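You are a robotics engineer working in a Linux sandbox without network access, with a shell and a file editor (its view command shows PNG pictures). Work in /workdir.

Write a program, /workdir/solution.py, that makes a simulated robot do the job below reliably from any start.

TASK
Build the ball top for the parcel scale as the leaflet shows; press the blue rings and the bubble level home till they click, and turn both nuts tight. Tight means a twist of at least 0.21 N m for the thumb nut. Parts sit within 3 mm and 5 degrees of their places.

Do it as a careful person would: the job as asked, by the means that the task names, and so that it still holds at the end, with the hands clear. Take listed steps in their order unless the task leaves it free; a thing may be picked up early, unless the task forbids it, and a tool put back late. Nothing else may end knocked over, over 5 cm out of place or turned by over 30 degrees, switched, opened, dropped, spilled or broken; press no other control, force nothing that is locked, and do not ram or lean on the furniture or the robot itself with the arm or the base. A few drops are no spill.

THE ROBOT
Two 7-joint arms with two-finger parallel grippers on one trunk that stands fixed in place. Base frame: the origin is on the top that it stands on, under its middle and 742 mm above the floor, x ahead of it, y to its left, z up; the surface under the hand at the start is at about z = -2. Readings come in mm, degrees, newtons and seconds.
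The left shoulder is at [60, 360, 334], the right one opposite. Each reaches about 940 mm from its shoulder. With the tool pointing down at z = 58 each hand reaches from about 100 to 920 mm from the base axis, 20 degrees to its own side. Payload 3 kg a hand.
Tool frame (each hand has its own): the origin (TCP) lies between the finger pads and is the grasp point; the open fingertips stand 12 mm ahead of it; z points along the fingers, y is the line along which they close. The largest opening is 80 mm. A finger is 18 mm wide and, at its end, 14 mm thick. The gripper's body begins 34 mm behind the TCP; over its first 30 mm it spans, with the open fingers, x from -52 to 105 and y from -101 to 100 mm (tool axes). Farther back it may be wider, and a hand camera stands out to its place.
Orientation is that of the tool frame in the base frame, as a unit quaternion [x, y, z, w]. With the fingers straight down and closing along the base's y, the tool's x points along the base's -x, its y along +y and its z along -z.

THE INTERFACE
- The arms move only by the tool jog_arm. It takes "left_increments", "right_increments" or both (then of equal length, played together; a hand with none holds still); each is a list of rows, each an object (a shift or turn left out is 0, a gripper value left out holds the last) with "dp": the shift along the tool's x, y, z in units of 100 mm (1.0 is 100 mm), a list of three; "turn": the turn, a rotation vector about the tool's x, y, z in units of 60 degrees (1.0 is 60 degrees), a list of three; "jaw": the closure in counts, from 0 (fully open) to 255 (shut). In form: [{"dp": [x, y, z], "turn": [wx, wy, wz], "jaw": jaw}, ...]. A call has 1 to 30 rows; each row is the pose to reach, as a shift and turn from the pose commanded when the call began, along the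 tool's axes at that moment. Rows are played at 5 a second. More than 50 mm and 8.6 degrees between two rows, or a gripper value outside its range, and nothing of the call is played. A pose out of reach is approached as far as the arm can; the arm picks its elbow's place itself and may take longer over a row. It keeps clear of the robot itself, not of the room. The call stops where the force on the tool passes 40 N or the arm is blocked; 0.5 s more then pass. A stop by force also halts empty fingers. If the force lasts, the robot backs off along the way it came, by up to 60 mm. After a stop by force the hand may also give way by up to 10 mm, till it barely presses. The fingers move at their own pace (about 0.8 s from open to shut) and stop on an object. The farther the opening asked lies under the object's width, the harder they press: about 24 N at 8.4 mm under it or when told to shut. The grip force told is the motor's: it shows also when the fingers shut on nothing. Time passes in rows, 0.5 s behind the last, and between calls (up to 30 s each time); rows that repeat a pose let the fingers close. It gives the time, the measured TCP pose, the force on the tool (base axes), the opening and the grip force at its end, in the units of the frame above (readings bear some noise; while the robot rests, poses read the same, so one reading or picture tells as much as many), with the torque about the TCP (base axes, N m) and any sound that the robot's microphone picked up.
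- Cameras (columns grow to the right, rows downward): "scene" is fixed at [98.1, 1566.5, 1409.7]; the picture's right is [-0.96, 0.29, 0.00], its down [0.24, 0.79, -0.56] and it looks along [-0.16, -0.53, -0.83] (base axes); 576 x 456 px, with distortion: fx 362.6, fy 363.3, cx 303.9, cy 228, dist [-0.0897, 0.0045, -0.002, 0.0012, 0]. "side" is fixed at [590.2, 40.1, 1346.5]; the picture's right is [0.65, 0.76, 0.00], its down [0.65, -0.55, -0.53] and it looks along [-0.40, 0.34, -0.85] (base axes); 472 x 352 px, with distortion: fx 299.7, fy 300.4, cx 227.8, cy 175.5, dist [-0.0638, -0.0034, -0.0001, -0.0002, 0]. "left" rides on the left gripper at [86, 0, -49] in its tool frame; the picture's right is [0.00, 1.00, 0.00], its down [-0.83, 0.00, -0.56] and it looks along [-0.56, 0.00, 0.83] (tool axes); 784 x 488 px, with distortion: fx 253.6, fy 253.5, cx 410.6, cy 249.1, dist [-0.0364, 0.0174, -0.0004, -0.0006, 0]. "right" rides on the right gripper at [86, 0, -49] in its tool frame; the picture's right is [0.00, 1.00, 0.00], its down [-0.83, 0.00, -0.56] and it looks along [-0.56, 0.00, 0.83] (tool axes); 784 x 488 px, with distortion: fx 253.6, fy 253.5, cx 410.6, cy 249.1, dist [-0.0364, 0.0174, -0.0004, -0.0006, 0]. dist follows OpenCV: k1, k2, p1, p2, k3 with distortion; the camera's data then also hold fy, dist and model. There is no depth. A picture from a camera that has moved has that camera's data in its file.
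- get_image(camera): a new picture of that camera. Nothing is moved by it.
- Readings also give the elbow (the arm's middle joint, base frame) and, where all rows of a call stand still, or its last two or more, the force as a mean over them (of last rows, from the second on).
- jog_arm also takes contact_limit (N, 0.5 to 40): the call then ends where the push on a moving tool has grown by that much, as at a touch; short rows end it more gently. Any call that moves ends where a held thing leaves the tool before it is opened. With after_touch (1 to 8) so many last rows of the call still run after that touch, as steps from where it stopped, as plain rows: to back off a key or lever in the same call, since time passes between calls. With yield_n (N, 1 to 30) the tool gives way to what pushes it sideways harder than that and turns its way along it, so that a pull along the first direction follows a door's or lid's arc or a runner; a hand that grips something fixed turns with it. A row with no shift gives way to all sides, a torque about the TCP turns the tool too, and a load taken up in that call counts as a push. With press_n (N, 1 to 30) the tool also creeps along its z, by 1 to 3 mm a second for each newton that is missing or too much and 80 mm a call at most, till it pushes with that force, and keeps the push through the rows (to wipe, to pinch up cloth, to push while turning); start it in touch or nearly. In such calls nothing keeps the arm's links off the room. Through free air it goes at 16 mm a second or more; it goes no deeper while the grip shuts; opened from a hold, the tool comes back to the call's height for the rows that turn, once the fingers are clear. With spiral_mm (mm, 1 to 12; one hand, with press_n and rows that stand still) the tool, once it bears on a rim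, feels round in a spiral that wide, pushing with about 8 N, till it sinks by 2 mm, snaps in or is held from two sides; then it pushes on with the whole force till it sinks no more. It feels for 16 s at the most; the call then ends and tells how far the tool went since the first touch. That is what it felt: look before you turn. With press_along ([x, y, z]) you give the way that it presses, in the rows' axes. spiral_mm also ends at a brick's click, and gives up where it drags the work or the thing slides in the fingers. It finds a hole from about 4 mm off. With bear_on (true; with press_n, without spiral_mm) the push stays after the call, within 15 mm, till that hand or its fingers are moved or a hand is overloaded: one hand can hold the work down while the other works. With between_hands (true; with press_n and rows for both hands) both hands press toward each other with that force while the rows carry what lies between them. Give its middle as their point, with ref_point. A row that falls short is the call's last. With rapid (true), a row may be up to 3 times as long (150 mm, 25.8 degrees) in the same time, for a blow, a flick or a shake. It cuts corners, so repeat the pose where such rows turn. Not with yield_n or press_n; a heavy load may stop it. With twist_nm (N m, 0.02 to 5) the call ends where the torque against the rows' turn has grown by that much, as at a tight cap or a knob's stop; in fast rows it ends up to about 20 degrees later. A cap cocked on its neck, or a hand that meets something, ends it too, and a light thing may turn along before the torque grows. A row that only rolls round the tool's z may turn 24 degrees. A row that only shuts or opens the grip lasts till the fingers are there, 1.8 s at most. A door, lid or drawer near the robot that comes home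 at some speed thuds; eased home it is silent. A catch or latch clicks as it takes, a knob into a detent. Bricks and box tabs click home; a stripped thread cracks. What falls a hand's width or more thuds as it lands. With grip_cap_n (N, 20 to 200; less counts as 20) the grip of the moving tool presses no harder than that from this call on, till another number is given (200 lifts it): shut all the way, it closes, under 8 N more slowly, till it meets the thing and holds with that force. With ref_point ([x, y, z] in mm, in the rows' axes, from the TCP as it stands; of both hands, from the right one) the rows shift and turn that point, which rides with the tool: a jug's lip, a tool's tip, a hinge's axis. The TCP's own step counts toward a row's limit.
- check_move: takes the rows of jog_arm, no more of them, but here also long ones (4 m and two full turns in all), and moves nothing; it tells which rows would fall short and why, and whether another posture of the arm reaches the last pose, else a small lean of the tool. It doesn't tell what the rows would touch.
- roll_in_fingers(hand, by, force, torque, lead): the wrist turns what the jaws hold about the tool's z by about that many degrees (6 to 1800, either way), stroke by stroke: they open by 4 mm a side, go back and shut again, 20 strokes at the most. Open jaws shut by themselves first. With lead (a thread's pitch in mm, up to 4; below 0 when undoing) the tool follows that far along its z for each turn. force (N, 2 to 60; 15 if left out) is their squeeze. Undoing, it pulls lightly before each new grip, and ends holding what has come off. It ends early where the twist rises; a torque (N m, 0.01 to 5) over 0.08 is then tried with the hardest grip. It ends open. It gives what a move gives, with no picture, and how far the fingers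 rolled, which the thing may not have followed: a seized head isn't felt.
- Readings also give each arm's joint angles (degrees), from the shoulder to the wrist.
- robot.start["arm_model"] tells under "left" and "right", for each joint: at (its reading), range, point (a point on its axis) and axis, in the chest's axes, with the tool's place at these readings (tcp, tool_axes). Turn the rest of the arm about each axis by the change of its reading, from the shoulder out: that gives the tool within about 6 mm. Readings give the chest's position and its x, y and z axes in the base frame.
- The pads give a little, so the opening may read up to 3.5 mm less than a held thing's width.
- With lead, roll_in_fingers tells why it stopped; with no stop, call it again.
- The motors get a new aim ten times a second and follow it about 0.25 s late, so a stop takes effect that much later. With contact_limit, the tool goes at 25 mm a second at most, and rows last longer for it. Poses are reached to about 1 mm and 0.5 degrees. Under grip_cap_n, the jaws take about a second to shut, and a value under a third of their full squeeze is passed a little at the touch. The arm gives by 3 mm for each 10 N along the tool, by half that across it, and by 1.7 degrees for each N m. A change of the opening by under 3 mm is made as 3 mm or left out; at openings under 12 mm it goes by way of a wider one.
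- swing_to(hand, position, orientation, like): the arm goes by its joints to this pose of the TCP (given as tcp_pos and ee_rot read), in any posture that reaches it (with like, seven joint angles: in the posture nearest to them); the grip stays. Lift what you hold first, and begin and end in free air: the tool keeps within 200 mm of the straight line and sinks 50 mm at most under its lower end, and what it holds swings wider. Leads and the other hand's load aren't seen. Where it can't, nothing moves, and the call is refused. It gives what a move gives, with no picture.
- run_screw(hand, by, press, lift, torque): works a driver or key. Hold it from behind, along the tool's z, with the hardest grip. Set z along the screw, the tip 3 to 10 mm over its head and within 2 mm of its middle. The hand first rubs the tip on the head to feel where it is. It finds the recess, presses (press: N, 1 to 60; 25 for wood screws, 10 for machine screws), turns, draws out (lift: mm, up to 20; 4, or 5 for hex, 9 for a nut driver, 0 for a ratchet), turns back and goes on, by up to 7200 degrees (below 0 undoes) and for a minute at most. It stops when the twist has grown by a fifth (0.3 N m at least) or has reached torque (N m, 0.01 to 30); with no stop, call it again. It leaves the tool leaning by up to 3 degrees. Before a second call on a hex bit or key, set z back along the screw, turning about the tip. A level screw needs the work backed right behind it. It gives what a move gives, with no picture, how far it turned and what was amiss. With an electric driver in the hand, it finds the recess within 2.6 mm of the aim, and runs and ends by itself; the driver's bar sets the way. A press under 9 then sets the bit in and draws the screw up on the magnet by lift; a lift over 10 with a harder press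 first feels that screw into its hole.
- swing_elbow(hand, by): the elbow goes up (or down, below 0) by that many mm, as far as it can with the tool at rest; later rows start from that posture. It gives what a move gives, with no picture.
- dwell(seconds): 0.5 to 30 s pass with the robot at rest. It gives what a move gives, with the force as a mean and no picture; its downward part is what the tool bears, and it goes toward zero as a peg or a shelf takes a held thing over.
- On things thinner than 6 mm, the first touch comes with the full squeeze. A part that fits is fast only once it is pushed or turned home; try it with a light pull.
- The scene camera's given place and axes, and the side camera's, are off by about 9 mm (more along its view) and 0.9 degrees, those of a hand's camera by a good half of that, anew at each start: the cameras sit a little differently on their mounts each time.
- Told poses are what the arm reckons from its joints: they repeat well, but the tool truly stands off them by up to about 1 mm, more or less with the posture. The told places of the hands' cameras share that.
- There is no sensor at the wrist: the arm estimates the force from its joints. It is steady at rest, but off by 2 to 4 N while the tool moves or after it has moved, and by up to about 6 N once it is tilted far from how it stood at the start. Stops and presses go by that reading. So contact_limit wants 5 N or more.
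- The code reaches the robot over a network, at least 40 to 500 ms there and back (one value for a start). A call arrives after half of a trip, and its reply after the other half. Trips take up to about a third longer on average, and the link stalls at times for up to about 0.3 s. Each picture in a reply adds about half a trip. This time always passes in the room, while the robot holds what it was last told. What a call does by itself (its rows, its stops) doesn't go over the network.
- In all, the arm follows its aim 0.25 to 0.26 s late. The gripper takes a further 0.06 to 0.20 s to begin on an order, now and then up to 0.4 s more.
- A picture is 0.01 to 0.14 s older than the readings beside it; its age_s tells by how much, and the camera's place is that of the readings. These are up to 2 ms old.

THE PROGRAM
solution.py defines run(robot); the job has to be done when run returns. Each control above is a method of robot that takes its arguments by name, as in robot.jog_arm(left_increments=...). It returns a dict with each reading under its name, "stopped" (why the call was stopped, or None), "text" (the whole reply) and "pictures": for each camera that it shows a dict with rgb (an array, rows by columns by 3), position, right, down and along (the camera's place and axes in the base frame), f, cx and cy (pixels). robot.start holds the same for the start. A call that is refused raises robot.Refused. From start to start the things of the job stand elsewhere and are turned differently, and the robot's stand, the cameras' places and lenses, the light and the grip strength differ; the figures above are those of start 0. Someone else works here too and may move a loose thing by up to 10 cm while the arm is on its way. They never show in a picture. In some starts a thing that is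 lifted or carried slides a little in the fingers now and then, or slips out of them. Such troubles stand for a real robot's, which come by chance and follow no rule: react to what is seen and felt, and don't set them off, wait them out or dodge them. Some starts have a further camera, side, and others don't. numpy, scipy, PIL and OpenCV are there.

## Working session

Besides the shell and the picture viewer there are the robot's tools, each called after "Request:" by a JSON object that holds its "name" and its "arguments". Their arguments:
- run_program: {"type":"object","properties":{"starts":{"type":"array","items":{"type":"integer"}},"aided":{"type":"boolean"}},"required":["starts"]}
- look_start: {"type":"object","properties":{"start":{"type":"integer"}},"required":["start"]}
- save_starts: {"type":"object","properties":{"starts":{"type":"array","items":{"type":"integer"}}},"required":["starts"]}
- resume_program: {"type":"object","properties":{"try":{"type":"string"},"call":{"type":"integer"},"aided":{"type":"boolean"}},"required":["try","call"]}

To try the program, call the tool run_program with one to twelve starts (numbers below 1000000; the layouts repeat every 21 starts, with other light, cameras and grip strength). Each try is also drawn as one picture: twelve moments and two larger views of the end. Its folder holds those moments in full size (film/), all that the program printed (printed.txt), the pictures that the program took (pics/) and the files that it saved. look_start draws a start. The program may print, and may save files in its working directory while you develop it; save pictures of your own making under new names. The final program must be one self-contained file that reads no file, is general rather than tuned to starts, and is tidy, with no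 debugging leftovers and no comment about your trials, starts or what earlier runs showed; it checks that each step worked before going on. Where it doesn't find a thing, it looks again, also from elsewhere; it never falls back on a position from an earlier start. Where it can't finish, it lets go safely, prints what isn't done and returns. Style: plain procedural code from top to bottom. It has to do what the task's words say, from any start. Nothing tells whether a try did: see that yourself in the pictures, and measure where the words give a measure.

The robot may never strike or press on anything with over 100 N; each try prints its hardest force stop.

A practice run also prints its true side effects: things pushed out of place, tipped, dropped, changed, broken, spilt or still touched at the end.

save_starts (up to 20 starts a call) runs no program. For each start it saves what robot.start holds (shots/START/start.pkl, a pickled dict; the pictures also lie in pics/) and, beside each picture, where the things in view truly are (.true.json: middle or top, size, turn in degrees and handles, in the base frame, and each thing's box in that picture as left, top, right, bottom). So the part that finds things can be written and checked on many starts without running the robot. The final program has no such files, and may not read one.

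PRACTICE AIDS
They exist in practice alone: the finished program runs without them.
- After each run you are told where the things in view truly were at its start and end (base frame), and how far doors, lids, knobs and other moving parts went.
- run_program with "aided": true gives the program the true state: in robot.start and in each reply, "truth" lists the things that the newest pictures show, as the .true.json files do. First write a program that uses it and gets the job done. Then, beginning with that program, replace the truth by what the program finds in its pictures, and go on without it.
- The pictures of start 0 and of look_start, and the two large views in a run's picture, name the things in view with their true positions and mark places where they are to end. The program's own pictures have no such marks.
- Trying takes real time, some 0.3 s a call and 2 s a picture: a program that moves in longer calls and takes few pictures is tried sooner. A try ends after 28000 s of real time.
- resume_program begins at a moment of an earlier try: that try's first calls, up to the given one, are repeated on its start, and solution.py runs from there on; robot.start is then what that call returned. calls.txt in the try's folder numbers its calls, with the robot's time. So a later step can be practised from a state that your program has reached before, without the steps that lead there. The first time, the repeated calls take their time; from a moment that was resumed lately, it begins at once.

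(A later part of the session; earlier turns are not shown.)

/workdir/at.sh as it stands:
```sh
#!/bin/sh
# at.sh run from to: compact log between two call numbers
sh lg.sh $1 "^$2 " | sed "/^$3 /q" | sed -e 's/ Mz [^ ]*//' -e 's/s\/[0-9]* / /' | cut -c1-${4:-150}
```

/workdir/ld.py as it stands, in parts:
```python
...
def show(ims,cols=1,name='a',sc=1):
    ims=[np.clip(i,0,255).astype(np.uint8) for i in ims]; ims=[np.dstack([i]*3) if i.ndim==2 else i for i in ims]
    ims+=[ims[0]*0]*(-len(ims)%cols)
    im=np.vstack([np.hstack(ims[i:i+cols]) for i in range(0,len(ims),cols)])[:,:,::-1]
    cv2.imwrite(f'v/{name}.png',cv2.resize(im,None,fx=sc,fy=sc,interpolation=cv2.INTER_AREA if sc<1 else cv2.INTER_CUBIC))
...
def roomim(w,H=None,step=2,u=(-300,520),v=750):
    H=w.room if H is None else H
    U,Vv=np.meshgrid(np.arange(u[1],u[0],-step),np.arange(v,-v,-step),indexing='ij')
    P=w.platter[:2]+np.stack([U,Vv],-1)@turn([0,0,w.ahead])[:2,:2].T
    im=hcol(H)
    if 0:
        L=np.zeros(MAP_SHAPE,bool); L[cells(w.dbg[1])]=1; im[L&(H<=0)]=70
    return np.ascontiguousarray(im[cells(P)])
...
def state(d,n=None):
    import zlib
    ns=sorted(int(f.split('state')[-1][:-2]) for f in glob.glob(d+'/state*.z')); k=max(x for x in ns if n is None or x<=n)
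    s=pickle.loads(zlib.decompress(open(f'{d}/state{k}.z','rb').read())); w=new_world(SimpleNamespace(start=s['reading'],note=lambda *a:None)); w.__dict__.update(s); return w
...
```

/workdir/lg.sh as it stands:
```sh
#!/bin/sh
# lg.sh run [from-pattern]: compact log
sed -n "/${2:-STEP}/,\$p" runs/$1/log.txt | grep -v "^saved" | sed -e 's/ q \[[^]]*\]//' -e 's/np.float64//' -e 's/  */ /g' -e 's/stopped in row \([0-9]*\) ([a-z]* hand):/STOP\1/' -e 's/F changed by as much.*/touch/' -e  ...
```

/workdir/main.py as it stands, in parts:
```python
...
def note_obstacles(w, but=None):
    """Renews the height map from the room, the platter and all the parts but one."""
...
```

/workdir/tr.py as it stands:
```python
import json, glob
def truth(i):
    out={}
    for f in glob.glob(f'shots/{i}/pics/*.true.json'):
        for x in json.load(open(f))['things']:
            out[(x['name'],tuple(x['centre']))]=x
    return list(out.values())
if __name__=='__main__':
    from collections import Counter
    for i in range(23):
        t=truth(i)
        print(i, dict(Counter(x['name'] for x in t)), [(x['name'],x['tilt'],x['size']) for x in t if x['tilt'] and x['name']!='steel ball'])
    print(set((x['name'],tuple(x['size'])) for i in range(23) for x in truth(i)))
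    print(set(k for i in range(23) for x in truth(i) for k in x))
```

```bash
cd /workdir && sh at.sh 029_start7 431 435; echo;  sh at.sh 029_start15 67 73; sh at.sh 029_start15 179 185;  sh at.sh 029_start15 238 239; echo; sh at.sh 029_start4 68 74;  echo; sh at.sh 029_start10 90 92; echo; sh at.sh 029_start16 176 190;  sh at.sh 029_start16 209 222 | head -16; grep -h "left the tool" runs/029*/log.txt | cut -c1-70
```

```text
431 784 l [447.5 319.5 38.5] F [1 -1 0] op 32.2 
432 787 l conta=6 [447.3 320.1 16.1] F [1 1 0] op 32.2 
433 788 l [447.3 320.2 16.2] F [0 0 3] op 19.6 
434 790 l [446.4 319.9 96.1] F [1 0 -1] op 19.6 
435 792 swing l [412.6 192.4 123.] F [-1 0 1] op 0.0 dq 26 stopped (left hand): the held thing left the tool; cp is now the measured one

67 pic 30 left
 seen again cup 0.84 0.77 [0.6 0.2 0.]
68 128 l [646.6 679.3 49.7] F [0 0 2] op 49.9 
69 129 l [646.8 679.4 43.2] F [-1 -1 0] op 49.9 
70 131 l conta=6 [646.7 679.3 30.4] F [0 -2 0] op 49.9 
71 132 l [646.7 679.3 30.4] F [0 -1 0] op 0.0 
72 134 l [646.7 679.3 30.4] F [0 -2 0] op 49.9 
73 136 l [646.6 679.4 110.7] F [0 -1 0] op 49.9 
179 pic 58 left
 seen again cup 0.57 0.33 [-1.4 -6.3 0.]
180 303 l [631.6 398. 49.8] F [-1 0 0] op 50.2 
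181 304 l [630.5 398. 42.] F [0 -2 2] op 50.2 
182 306 l conta=6 [630.4 398.1 29.6] F [0 0 2] op 50.2 
183 307 l [630.5 398.1 29.8] F [0 0 2] op 0.0 
184 309 l [630.5 398.1 29.7] F [0 0 2] op 50.2 
185 311 l [631.1 398.2 110.2] F [0 0 -1] op 50.2 
238 393 swing l [532.3 204.7 110.5] F [1 -1 0] op 49.9 dq 0
239 pic 76 left

68 pic 30 left
 seen again cup 0.77 0.65 [0.5 1.5 0.1]
69 115 l [240.4 548.7 54.6] F [0 0 2] op 50.0 
70 116 l [241.3 547.7 47.6] F [0 -1 3] op 50.0 
71 118 l conta=6 [240.8 548.4 35.3] F [0 0 2] op 50.0 
72 119 l [240.8 548.4 35.4] F [0 0 2] op 0.0 
73 121 l [240.8 548.4 35.3] F [0 0 2] op 50.2 
74 123 l [241. 548.2 115.6] F [1 -1 2] op 50.2 

90 188 l [453.4 523.7 35.6] F [-1 1 2] op 0.0 
91 190 l [453.4 523.7 35.6] F [-1 1 2] op 50.0 
92 192 l [452.7 523.2 115.7] F [1 0 -1] op 50.0 

176 332 l [314.9 101. 43.6] F [0 0 1] op 36.7 
177 333 l [314.7 101.3 35.6] F [0 0 2] op 36.7 
178 336 l conta=6 [315.1 101.3 9.5] F [1 0 1] op 36.7 
179 338 l [315.2 101.3 9.6] F [1 0 1] op 23.8 
180 340 l [314.6 101.4 89.7] F [0 1 -1] op 23.8 
181 343 swing l [349. 378.1 101.2] F [1 -1 0] op 23.8 dq 2
182 pic 50 left
 held ball 0.5 [0.2 -0. 0.4] [0. 0.]
 platter 0.81 [0.9 0. 0. -0.2]
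183 345 l [350.4 377.5 69.] F [1 1 -1] op 23.8 
184 pic 51 left
 held ball 0.37 [0. 0. 0.] [0. 0.]
 platter 0.83 [-0.1 -0. 0.2 0.1]
185 347 l [349.8 378.1 60.6] F [0 1 0] op 23.8 
186 348 l [350.7 377.7 55.5] F [0 1 1] op 23.8 
 off [0.2 -0.5 4.4]
187 349 l conta=6 [351.1 378. 49.4] F [1 0 2] op 23.8 
 base 40.3
 in [0.6 -0.5 40.3]
188 351 l [351. 377.9 49.4] F [1 0 2] op 32.8 
189 352 l [350.4 377.8 100.3] F [0 1 -1] op 32.8 
190 pic 52 left
209 385 l [310. 49.7 89.6] F [0 -1 -1] op 23.8 
210 389 swing l [349.8 378.3 101.] F [1 0 0] op 23.8 dq 3
211 pic 59 left
 held ball 0.54 [0. 0. 0.] [0. 0.]
 platter 0.72 [-0.4 -1.2 0.5 -0.3]
212 391 l [350.3 377. 69.2] F [0 1 1] op 23.8 
213 pic 60 left
 held ball 0.46 [0. 0. 0.] [0. 0.]
 platter 0.69 [0.3 0.4 -0.3 0.5]
214 393 l [349.5 377.1 60.9] F [1 0 0] op 23.8 
215 394 l [350.3 378.1 59.8] F [0 -1 16] op 23.8 
 off [0.8 0.1 8.6]
216 395 l conta=6 [350.7 378.2 59.4] F [1 0 3] op 23.4 STOP3 touch
 base 50.2
217 397 l [349.8 377.2 100.9] F [2 1 -1] op 23.4 
218 401 swing l [529.9 572.7 89.7] F [1 -1 0] op 23.4 dq 2
70 126s/226 jog_a l [ 343.5 1039.5   95.5] F [0 1 0] Mz -0.05 op 0.0 q
110 191s/280 jog_a l [633.7 604.1 103.3] F [ 0 -1  0] Mz -0.15 op 0.0 
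73 149s/242 jog_a l [368.7 426.2 112. ] F [0 0 0] Mz -0.06 op 0.0 q [-
435 792s/772 swing l [412.6 192.4 123. ] F [-1  0  1] Mz -0.24 op 0.0 
```

```bash
cd /workdir
cat > t40.py <<'E'
from ld import *
ims=[]
for d,n,kind in (('runs/029_start0',None,'bar'),('runs/028_start11',200,'ball')):
    w=state(d,n); note_obstacles(w); im=roomim(w,w.hand_maps[0],step=1.5,u=(-250,500),v=560); ims.append(im)
show(ims,2)
E
python t40.py; python - <<'E'
import cv2,numpy as np,glob
a=cv2.imread('/workdir/v/a.png'); f=sorted(glob.glob('/workdir/runs/029_start0/pics/*left.png'))
b=np.hstack([cv2.imread(f[i]) for i in (18,29)]); b=cv2.resize(b,(a.shape[1],int(b.shape[0]*a.shape[1]/b.shape[1]))); cv2.imwrite('/workdir/v/a.png',np.vstack([a,b]))
E
```

```text
(no output)
```

View /workdir/v/a.png

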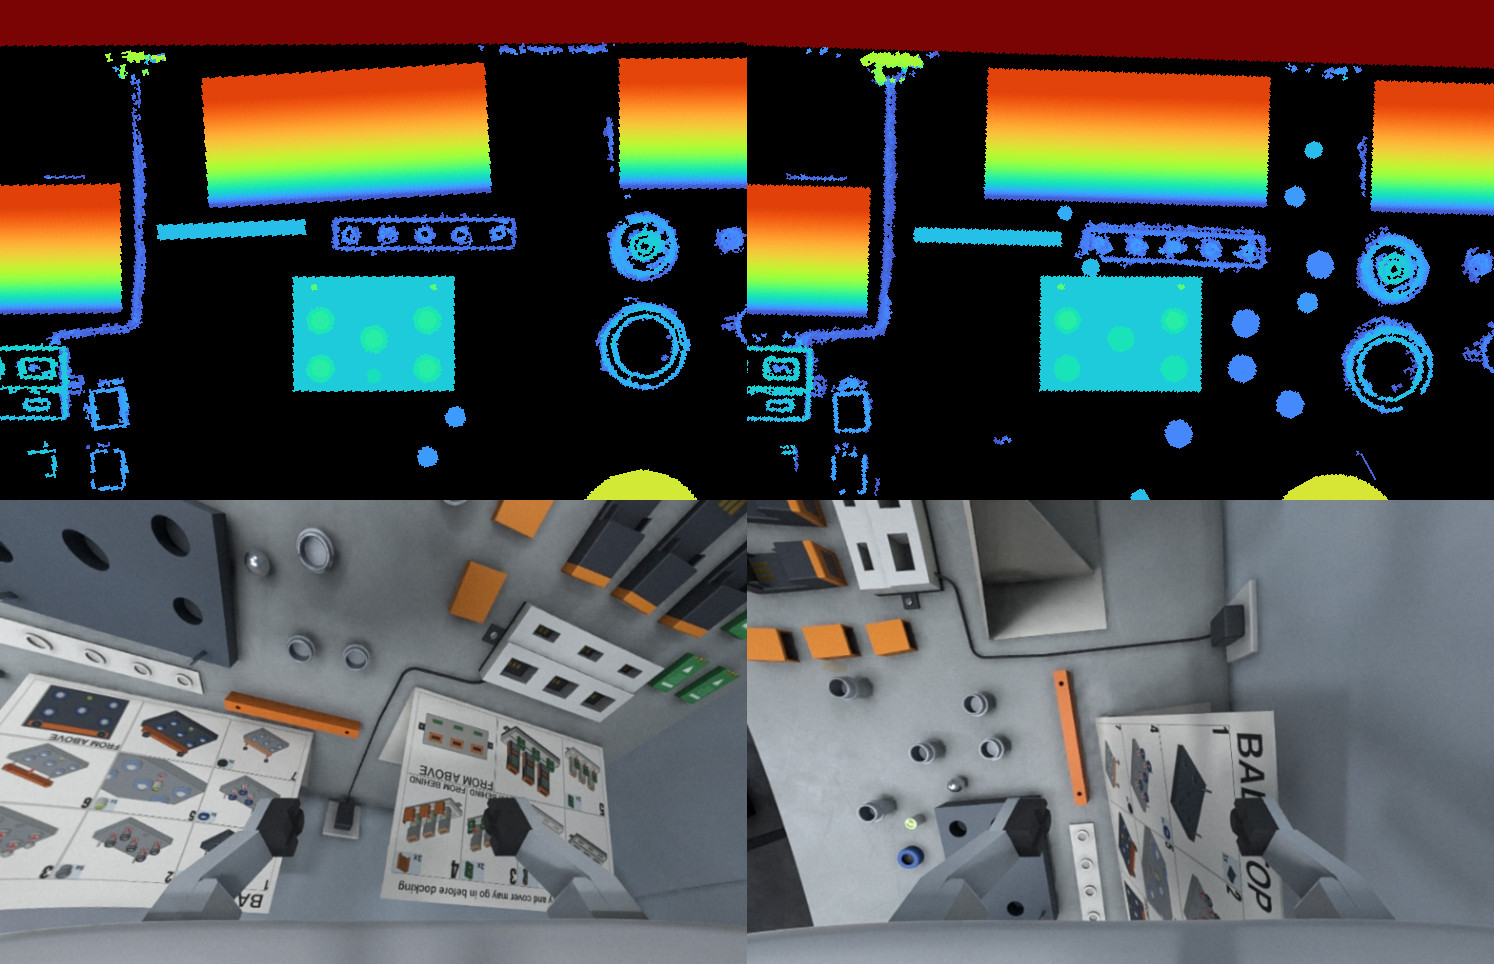

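```bash
cd /workdir && wc -l src/*.py && cat src/00_head.py src/10_geometry.py src/20_planning.py
```

```text
   94 src/00_head.py
   75 src/10_geometry.py
  220 src/20_planning.py
  110 src/30_motion.py
  279 src/40_camera.py
   58 src/50_platter.py
  161 src/55_room.py
  155 src/60_parts.py
  220 src/70_pick.py
  203 src/80_place.py
  124 src/90_run.py
 1699 total
"""Builds the ball top: cups, balls, rings, bubble level, stop bar and thumb nuts, in the leaflet's order.

Lengths are in mm, angles in degrees, places in the base frame unless a name says otherwise.
"""
from types import SimpleNamespace

import cv2
import numpy as np
from scipy.optimize import least_squares
from scipy.spatial.transform import Rotation

UP = np.array([0.0, 0.0, 1.0])
TOOL_DOWN = np.diag([-1.0, 1.0, -1.0])

# The right arm as (link offset, joint offset, twist) per joint; the left arm is its mirror image.
LINKS = [(0, 334, 0), (0, 0, -90), (0, 316, 90), (82.5, 0, 90), (-82.5, 384, -90), (0, 0, 90), (88, 207, 90)]
JOINT_SIGN = np.array([1, 1, 1, -1, 1, -1, 1])
JOINT_ZERO = np.array([0, 0, 0, 0, 0, 180, 180])
JOINT_RANGE = np.array([[-164, -99, -164, 6, -164, -33, -209], [164, 99, 164, 174, 164, 179, 119]], float)
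EASY_POSTURE = np.array([0, -10, 0, 130, 0, 50, -20], float)
SIDE = {"left": 1, "right": -1}
OTHER = {"left": "right", "right": "left"}
# Spheres that wrap an arm: (link, x, y, z in that link's frame, radius). Link 6 is the tool frame.
SPHERES = np.array([
    (0, 0, -75, 0, 62), (0, 0, -30, -20, 62), (0, 0, -35, -70, 60), (0, 0, -5, -120, 60), (0, 0, 0, -170, 60),
    (1, 0, 0, 75, 62), (1, 0, -20, 30, 62), (1, 0, -70, 35, 60), (1, 0, -120, 5, 60), (1, 0, -170, 0, 60),
    (2, 0, 0, -100, 60), (2, 30, 25, -50, 58), (2, 82, 60, 0, 57),
    (3, 0, 0, 0, 57), (3, 0, 0, 60, 57), (3, -50, 45, 25, 58), (3, -82, 95, 0, 60),
    (4, 0, 0, -220, 60), (4, 0, 50, -175, 50), (4, 0, 80, -125, 36), (4, 0, 90, -70, 38), (4, 0, 70, 0, 60),
    (5, 0, 0, 0, 54), (5, 85, -10, 0, 52), (5, 85, 35, 0, 54),
    (6, 0, 0, -135, 52), (6, 0, 55, -125, 36), (6, 0, -55, -125, 36), (6, 0, 72, -66, 40), (6, 0, -72, -66, 40),
    (6, 0, 25, -66, 42), (6, 0, -25, -66, 42), (6, 50, 0, -85, 28), (6, 90, 0, -62, 34), (6, -40, 0, -42, 28),
    (6, 0, 0, -15, 32)], float)
FIRST_WRIST_SPHERE, FIRST_HAND_SPHERE = 20, 25
# Spheres for the arms' bases and for the mast between them; the mast's are slimmer by the margin that it doesn't need.
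FIXED_SPHERES = np.array(
    [(x, y, z, r) for y in (360, -360) for x, z, r in ((60, 35, 74), (60, 95, 68), (-20, 40, 85))]
    + [(0, 0, 10, 40), (-130, 0, 890, 90)]
    + [(-15 - 0.24 * rise, 0, 100 + rise, 20) for rise in range(0, 800, 40)], float)
# What the hand keeps off round the bases and the mast's foot: (x, y, half length, half width, rounding, top).
BODY_BLOCKS = [(60, 360, 0, 0, 102, 125), (60, -360, 0, 0, 102, 125), (0, 0, 0, 0, 64, 50), (0, 0, 0, 0, 50, 90),
               (-30, 0, 98, 20, 6, 105)]
SWING_MARGIN, JOG_MARGIN = 38.0, 16.0
CAMERA_IN_TOOL, CAMERA_SLANT = np.array([86.0, 0.0, -49.0]), 34.0
MOUNT_TURN = 0.5
# The edges of a wide open finger's dark block that the hand's camera sees, in the tool frame.
BLOCK_EDGES = [((6.9, 43, 11), (6.9, 49.5, 11)), ((-6.9, 42, -6.5), (-6.9, 47, -6.5)),
               ((6.9, 50.55, 10), (6.9, 50.55, -4.5))]
FINGERTIP, FINGER_POINTS = 12.0, 42
LIFT, HOVER = 80.0, 50.0

# Height maps of the bench.
CELL, MAP_CORNER, MAP_SHAPE = 3.0, np.array([-450.0, -900.0]), (600, 780)
MARGINS = (0, 3, 7, 14, 28)
# What it costs a plan when the fingers or the palm keep only so many of the margins.
FINGER_CRAMP, PALM_CRAMP = np.array([np.inf, 4, 1.2, 0.4, 0.1, 0]), np.array([np.inf, 9, 4, 1.5, 0.4, 0])
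TALLEST_THING, WALL_HEIGHT = 360.0, 3000.0
# Where the survey looks, as seen from the platter: ahead, to the left, and the camera's yaw and slant.
HIGH_SPOTS = [(240 + 45 * (-1) ** k, 480 - 120 * k, 8 * k - 32, 26) for k in range(9)]
LOW_SPOTS = ([(-130 - 45 * (-1) ** k, 105 * k - 315, 36 - 12 * k, 4) for k in range(7)] + [(-40, 370, -20, 12)]
             + [(120 - 45 * (-1) ** k, 360 - 103 * k, 0, 16) for k in range(8)])
GAP_SPOTS = [(190, 330, -50, 12), (270, 270, -75, 12)]
HIGH_SURVEY, LOW_SURVEY = 560.0, 330.0

# The platter, in its own frame; heights count from the bench.
PLATTER_HALF, PLATTER_TOP, STUD_TOP = np.array([120.0, 85.0]), 30.0, 67.0
CUP_HOLES = [(-80, 20), (80, 20), (0, -8), (-80, -52), (80, -52)]
LEVEL_HOLE, BAR_SPOT = (0, -63), (0, 70)
STUDS = [(-90, 70), (90, 70)]
CUP_HOLE_RADIUS, LEVEL_HOLE_RADIUS = 15.35, 10.5

# The parts. A part is gripped at the height grip over its base, and then the opening reads width. Its base first meets
# the platter or what is on it at the height entry, and ends at the height seat. Rims are circles (radius, height).
KINDS = {
    "cup": SimpleNamespace(spots=CUP_HOLES, radius=19.0, height=32.0, width=31.0, grip=37.5, entry=30.0, seat=10.0,
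                           lean=24, rims=[(12.75, 31.4, 0), (15.7, 31.9, -1), (14.75, 2.2, 1)]),
    "ball": SimpleNamespace(spots=CUP_HOLES, radius=12.5, height=25.0, width=23.5, grip=17.5, entry=42.0, seat=25.5,
                            lean=24, rims=[]),
    "ring": SimpleNamespace(spots=CUP_HOLES, radius=20.0, height=11.5, width=38.6, grip=15.5, entry=44.0, seat=33.0,
                            lean=12, rims=[(11.3, 11.5, 0), (18.7, 11.3, -1), (19.9, 0.1, 1)]),
    "level": SimpleNamespace(spots=[LEVEL_HOLE], radius=10.0, height=20.0, width=18.8, grip=25.0, entry=30.0, seat=20.0,
                             lean=12, rims=[(7.6, 19.8, 0), (9.6, 19.7, -1), (9.7, 0.8, 1)]),
    "bar": SimpleNamespace(spots=[BAR_SPOT], radius=10.0, height=26.0, width=19.6, grip=22.0, entry=67.0, seat=30.0,
                           lean=24, rims=[]),
    "nut": SimpleNamespace(spots=STUDS, radius=14.5, height=16.0, width=28.0, grip=18.0, entry=67.0, seat=56.0,
                           lean=0, rims=[(3.1, 16, 0), (13.9, 15.3, -1), (14.05, 5.7, 1)])}
BAR_HALF, BAR_HOLE = 110.0, 90.0
CLICKING = ("ring", "level")
GLINT_HEIGHT = 18.7
NUT_OPENING, TIGHT = 38.0, 0.21


class Unfinished(Exception):
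    """A step can't be done; the text says which."""


# ---------------------------------------------------------------- geometry and kinematics

def unit(v):
    v = np.asarray(v, float)
    return v / (np.linalg.norm(v, axis=-1, keepdims=True) + 1e-12)


def turn(vector):
    """The rotation matrix of a rotation vector."""
    return Rotation.from_rotvec(vector, degrees=True).as_matrix()


def turn_vector(matrix):
    return Rotation.from_matrix(matrix).as_rotvec(degrees=True)


def tool_axes(yaw, pitch=0.0):
    """Fingers down, the camera facing along yaw; a positive pitch makes the camera look more steeply."""
    return turn([0, 0, yaw]) @ turn([0, pitch, 0]) @ TOOL_DOWN


def heading(v):
    return np.degrees(np.arctan2(v[1], v[0]))


def shoulder(hand):
    return np.array([60.0, 360.0 * SIDE[hand], 0.0])


def link_frames(hand, joints):
    """Origins (n, 7, 3) and axes (n, 7, 3, 3) of the links; the last link is the tool."""
    angles = np.radians(np.atleast_2d(joints) * JOINT_SIGN + JOINT_ZERO) * -SIDE[hand]
    cos, sin = np.cos(angles)[..., None], np.sin(angles)[..., None]
    x, y, z = np.eye(3)[:, None] * np.ones((len(angles), 1))
    origin, origins, axes = shoulder(hand), [], []
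    for i, (offset, length, twist) in enumerate(LINKS):
        if twist:
            way = np.sign(twist) * -SIDE[hand]
            y, z = way * z, -way * y
        origin = origin + offset * x + length * z
        x, y = cos[:, i] * x + sin[:, i] * y, cos[:, i] * y - sin[:, i] * x
        origins.append(origin)
        axes.append(np.stack([x, y, z], -1))
    return np.stack(origins, 1), np.stack(axes, 1)


def solve_joints(hand, joints, places, axes, steps, ease=0.0):
    """Damped inverse kinematics for many poses at once; ease draws the joints away from their ends."""
    joints = np.array(np.atleast_2d(joints), float)
    low, high = JOINT_RANGE[0] + 1.5, JOINT_RANGE[1] - 1.5
    for step in range(steps + 1):
        origins, frames = link_frames(hand, joints)
        twist = np.radians(turn_vector(axes @ frames[:, 6].transpose(0, 2, 1)))
        error = np.hstack([(places - origins[:, 6]) / 300, twist])
        if step == steps:
            break
        spin = frames[..., 2] * (JOINT_SIGN * -SIDE[hand])[:, None]
        effect = np.concatenate([np.cross(spin, origins[:, 6:] - origins) / 300, spin], 2)
        drift = np.zeros_like(joints)
        if step < steps - 6:
            push = np.clip(low + 20 - joints, 0, None) - np.clip(joints - high + 20, 0, None)
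            drift = ease * np.radians(push + (EASY_POSTURE - joints) * [0, 0.1, 0.3, 0, 0.1, 0, 0])
        wanted = error - np.einsum("njk,nj->nk", effect, drift)
        normal = effect.transpose(0, 2, 1) @ effect + 3e-4 * np.eye(6)
        change = np.degrees(drift + (effect @ np.linalg.solve(normal, wanted[..., None]))[..., 0])
        change /= np.maximum(np.abs(change).max(1, keepdims=True) / 20, 1)
        joints = np.clip(joints + change, low, high)
    return joints, np.linalg.norm(error, axis=1) < 0.001


def arm_spheres(hand, origins, frames):
    link, local = SPHERES[:, 0].astype(int), SPHERES[:, 1:4] * [1, -SIDE[hand], 1]
    return origins[:, link] + (frames[:, link] @ local[..., None])[..., 0]


# ---------------------------------------------------------------- clearance and planning

def cells(points):
    index = np.rint((np.asarray(points)[..., :2] - MAP_CORNER) / CELL).astype(int)
    return np.clip(index[..., 0], 0, MAP_SHAPE[0] - 1), np.clip(index[..., 1], 0, MAP_SHAPE[1] - 1)


def map_points():
    return MAP_CORNER + CELL * np.stack(np.indices(MAP_SHAPE), -1)


def grow(heights, radius):
    reach = np.arange(-int(radius / CELL + 0.5), int(radius / CELL + 0.5) + 1) * CELL
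    return cv2.dilate(heights, (np.hypot(*np.meshgrid(reach, reach)) <= radius + CELL / 2).astype(np.uint8))


def set_obstacles(w, heights):
    """Keeps a height map, grown by each of the margins for the hand and by a link's radius for the arm."""
    heights = heights.astype(np.float32)
    w.hand_maps = [grow(heights, margin) for margin in MARGINS]
    w.arm_map = np.maximum(grow(heights, 40) + 62, grow(heights, 66) + 35)


def hand_outline(opening):
    """Points on the underside and the flanks of the hand, in the tool frame."""
    finger = [(0, 12), (7, 12), (14, 12), (14, 0), (15, -10), (21, -22), (28, -34)]
    camera = [(42, -72), (56, -64), (70, -52), (79, -46), (88, -41), (97, -55), (107, -70)]
    points = [(x, s * (opening / 2 + y), z) for s in (1, -1) for x in (-9, 0, 9) for y, z in finger]
    points += [(x, y, -34) for x in (-16, -5, 5, 16) for y in np.linspace(-90, 90, 17)]
    points += [(x, y, -52) for x in (-21, 21) for y in np.linspace(-90, 90, 13)]
    points += [(x, y, -52) for x in (-20, -7, 7, 20) for y in (-102, 102)]
    points += [(x, y, -90) for x in (-31, 31) for y in (-100, 0, 100)]
    points += [(x, y, z) for y in (-19, -6, 6, 19) for x, z in camera]
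    points += [(x, y, -35) for x in (-29, -41, -53) for y in (-11, 0, 11)]
    return np.array(points, float)


def hand_room(w, places, axes, outline, below=0.7):
    """For each tool pose, how many of the margins the outline keeps from all things; 0 is a collision.

    The share below of each margin is also kept downward.
    """
    points = places[:, None] + outline @ axes.transpose(0, 2, 1)
    index, height = cells(points), points[..., 2] - w.bench
    return sum((height - below * m > grown[index]).all(1).astype(int) for m, grown in zip(MARGINS, w.hand_maps))


def sphere_gap(centres, radii, others, other_radii):
    square = (centres ** 2).sum(-1)[..., None] + (others ** 2).sum(-1)[..., None, :]
    distance = np.sqrt(np.maximum(square - 2 * centres @ np.swapaxes(others, -1, -2), 0))
    return (distance - radii[:, None] - other_radii).min((-1, -2))


def arm_gap(w, hand, joints, other_joints, margin=SWING_MARGIN):
    """For each posture, the least gap from the arm to the room and, beyond the margin, to the robot's other parts."""
    centres, radii = arm_spheres(hand, *link_frames(hand, joints)), SPHERES[:, 4]
    other = arm_spheres(OTHER[hand], *link_frames(OTHER[hand], other_joints))[0]
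    wrist, palm = FIRST_WRIST_SPHERE, FIRST_HAND_SPHERE
    links = centres[:, 10:palm + 1]
    return np.min([sphere_gap(centres[:, wrist:], radii[wrist:], centres[:, :10], radii[:10]) - margin,
                   sphere_gap(centres[:, palm:], radii[palm:], centres[:, 10:19], radii[10:19]),
                   sphere_gap(centres[:, 10:], radii[10:], FIXED_SPHERES[:, :3], FIXED_SPHERES[:, 3]) - margin,
                   sphere_gap(centres[:, 10:], radii[10:], other, radii) - margin,
                   (links[..., 2] - w.bench - w.arm_map[cells(links)]).min(1)], 0)


def joints_of(w, hand):
    return np.array(w.reading[hand + "_joint angles"], float)


def pose_of(w, hand):
    return np.array(w.reading[hand + "_tcp_pos"], float), Rotation.from_quat(w.reading[hand + "_ee_rot"]).as_matrix()


def rest_posture(w, hand):
    """The hand drawn in high over its own shoulder, without swinging it round."""
    bearing = np.clip(-SIDE[hand] * heading(pose_of(w, hand)[0] - shoulder(hand)), -90, 60)
    return np.array([bearing, -45.0, 0.0, 105.0, 0.0, 120.0, 0.0])


def find_postures(w, hand, places, axes, seeds=14):
    """Clear postures for tool poses; gives the index of each one's pose, and its joints."""
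    index = np.repeat(np.arange(len(places)), seeds)
    start = EASY_POSTURE + w.random.uniform(-1, 1, (len(index), 7)) * [0, 40, 90, 30, 160, 40, 0]
    start[::seeds] = EASY_POSTURE
    start[:, 0] = -SIDE[hand] * heading((places[index] - shoulder(hand)).T) - start[:, 2]
    roll = start[:, 0] + start[:, 2] - start[:, 4] + SIDE[hand] * heading(-axes[index, :, 0].T)
    start[:, 6] = (roll + 225) % 360 - 225
    start[1::seeds] = joints_of(w, hand)
    joints, good = solve_joints(hand, start, places[index], axes[index], 45, ease=0.3)
    good &= arm_gap(w, hand, joints, rest_posture(w, OTHER[hand]), JOG_MARGIN) > 2
    return index[good], joints[good]


def rate_postures(w, hand, low, retreat=()):
    """The postures after the tool has gone through the retreat's shifts, and how awkward each is; infinite if barred."""
    (origins, frames), resting = link_frames(hand, low), rest_posture(w, OTHER[hand])
    high, gap, good = low, np.inf, np.ones(len(low), bool)
    for shift in retreat:
        gap = np.minimum(gap, arm_gap(w, hand, high, resting, JOG_MARGIN))
        high, reached = solve_joints(hand, high, origins[:, 6] + shift, frames[:, 6], 4)
        good &= reached
    gap = np.minimum(gap, arm_gap(w, hand, high, resting))
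    spare = np.minimum(np.minimum(low, high) - JOINT_RANGE[0], JOINT_RANGE[1] - np.maximum(low, high))
    bend = np.minimum(low, high)[:, 3]
    good &= (gap > 2) & (spare.min(1) > 2) & (bend > 36) & (np.abs(high - low).max(1) < 50)
    for posture in w.dead_ends[hand]:
        good &= np.abs(high - posture).max(1) > 25
    cost = (np.clip(1 - spare / [20, 20, 20, 8, 20, 12, 25], 0, 1).sum(1) + np.clip(1 - gap / 30, 0, 1)
            + np.clip((55 - bend) / 20, 0, 1) + np.abs(high - low).max(1) / 100
            + np.abs(high[:, [2, 4]]).sum(1) / 120 + np.abs(high - joints_of(w, hand)).max(1) / 300)
    return high, np.where(good, cost, np.inf)


def retreats(rise, sideways):
    """Ways out from a pose, each with its cost: straight up, and if wanted also half as high and then aside."""
    yield 0, np.linspace(0, rise * UP, 5)[1:]
    for aside in circle(rise * UP, 80, 8)[:, 0] if sideways else ():
        yield 6, np.vstack([rise / 4 * UP, np.linspace(rise / 2 * UP, aside, 5)])


def best_pose(w, hand, places, axes, costs, opening, rise, sideways=False, unwound=0.0):
    """The cheapest of some tool poses that has room for the hand, a posture for the arm and a way out; or None.

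    With unwound, postures are preferred from which the wrist can go on turning clockwise.
    """
    outline, best = hand_outline(opening), None
    costs = (costs + FINGER_CRAMP[hand_room(w, places, axes, outline[:FINGER_POINTS], below=0)]
             + PALM_CRAMP[hand_room(w, places, axes, outline[FINGER_POINTS:], below=0.3)])
    order = np.argsort(costs)[:np.isfinite(costs).sum()]
    order = order[np.linalg.norm(places[order] - 207 * axes[order, :, 2] - shoulder(hand) - 334 * UP, axis=1) < 815]
    for batch in (order[k:k + 36] for k in range(0, min(len(order), 360), 36)):
        if best and best.cost < costs[batch[0]] + 0.5:
            break
        index, low = find_postures(w, hand, places[batch], axes[batch])
        index = batch[index]
        for extra, retreat in retreats(rise, sideways) if len(index) else ():
            if best and best.cost < costs[index].min() + extra + 0.5:
                break
            high, cost = rate_postures(w, hand, low, retreat)
            cost += costs[index] + extra + unwound * (JOINT_RANGE[1, 6] - SIDE[hand] * high[:, 6]) / 100
            for shift in retreat[2:] if extra else ():
                cost[hand_room(w, places[index] + shift, axes[index], outline) < 3] = np.inf
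            if cost.min() < (best.cost if best else np.inf):
                k = index[cost.argmin()]
                best = SimpleNamespace(hand=hand, index=k, place=places[k], axes=axes[k], opening=opening,
                                       joints=high[cost.argmin()], retreat=retreat, cost=cost.min())
    return best


def way_cost(w, hand, stops, outline, ends):
    """The cost of swinging through some postures on a way between two ends; infinite if something is in the way."""
    sweeps = np.abs(np.diff(stops, axis=0)).max(1)
    legs = [ends] + [np.linspace(a, b, int(sweep) + 3) for a, b, sweep in zip(stops, stops[1:], sweeps)]
    joints = np.vstack(legs)
    origins, frames = link_frames(hand, joints)
    room = hand_room(w, origins[:, 6], frames[:, 6], outline)
    if (room < np.where(np.abs(joints[:, None] - ends).max(2) < 8, np.minimum(room[:2], 3), 4).min(1)).any():
        return np.inf
    gap, heights = arm_gap(w, hand, joints, joints_of(w, OTHER[hand])), origins[:, 6, 2]
    if gap.min() < min(10, *gap[:2] - 1) or heights.max() > max(600, *heights[:2]) + 50:
        return np.inf
    for track in np.split(origins[:, 6], np.cumsum([len(leg) for leg in legs]))[1:-1]:
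        astray = np.linalg.norm(track - np.linspace(track[0], track[-1], len(track)), axis=1).max()
        if astray > 180 or track[:, 2].min() < track[[0, -1], 2].min() - 40:
            return np.inf
    return sweeps.sum() / 100 + 0.5 * len(stops) + heights.max() / 100 + 2 * np.mean(room < 5)


def search_way(w, hand, ends, outline):
    """Grows trees of clear swings from both ends till they meet; gives the postures to swing through, or None."""
    def clear(first, second):
        return np.isfinite(way_cost(w, hand, np.array([first, second]), outline, ends))

    trees, paths = [[ends[:1]], [ends[1:]]], [None, None]
    for count in range(1200):
        target = ends[0] + w.random.random(7) * (ends[1] - ends[0])
        target[1:6] += w.random.random() * (EASY_POSTURE - target)[1:6]
        target = np.clip(target + w.random.normal(0, 25, 7), JOINT_RANGE[0] + 5, JOINT_RANGE[1] - 5)
        for side in (count % 2, 1 - count % 2):
            path = min(trees[side], key=lambda branch: np.linalg.norm(branch[-1] - target))
            for stop in np.linspace(path[-1], target, int(np.abs(target - path[-1]).max() / 15) + 2)[1:]:
                if not clear(path[-1], stop):
                    break
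                path = np.vstack([path, stop])
                trees[side].append(path)
            target, paths[side] = path[-1], path
        if np.allclose(paths[0][-1], paths[1][-1]):
            way, kept = np.vstack([paths[0][:-1], paths[1][::-1]]), [0]
            while kept[-1] < len(way) - 1:
                onward = range(len(way) - 1, kept[-1], -1)
                kept.append(next((k for k in onward if clear(way[kept[-1]], way[k])), onward[-1]))
            return way[kept[1:]]
    return None


def find_way(w, hand, goal, outline, detour=False):
    """Postures to swing through to reach the goal: straight, over raised poses or by a detour; None if there are none."""
    ends = np.array([joints_of(w, hand), goal])
    if not detour and np.isfinite(way_cost(w, hand, ends, outline, ends)):
        return ends[1:]
    between = np.array([ends[0], ends.mean(0), ends[1]])
    origins, frames = link_frames(hand, between)
    ways, raised = [], [between]
    for rise in (35, 80, 160, 260):
        lifted = solve_joints(hand, raised[-1], origins[:, 6] + rise * UP, frames[:, 6], 12)[0]
        raised.append(lifted)
        ways += [lifted[pick] for pick in ([0], [1], [2], [0, 2], [0, 1, 2]) if not detour]
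    for spread in (0, 8, 16, 30):
        for _ in range(50 if spread else 0):
            lifted = raised[w.random.integers(1, len(raised))].copy()
            lifted[1, 1:6] += w.random.random() * (EASY_POSTURE - lifted[1])[1:6]
            lifted[1] = np.clip(lifted[1] + w.random.normal(0, spread, 7), JOINT_RANGE[0] + 5, JOINT_RANGE[1] - 5)
            ways.append(lifted[[w.random.random() < 0.5, True, w.random.random() < 0.5]])
        costs = [way_cost(w, hand, np.vstack([ends[:1], way, ends[1:]]), outline, ends) for way in ways]
        if np.isfinite(costs).any():
            return np.vstack([ways[int(np.argmin(costs))], ends[1:]])
    return search_way(w, hand, ends, outline)
```

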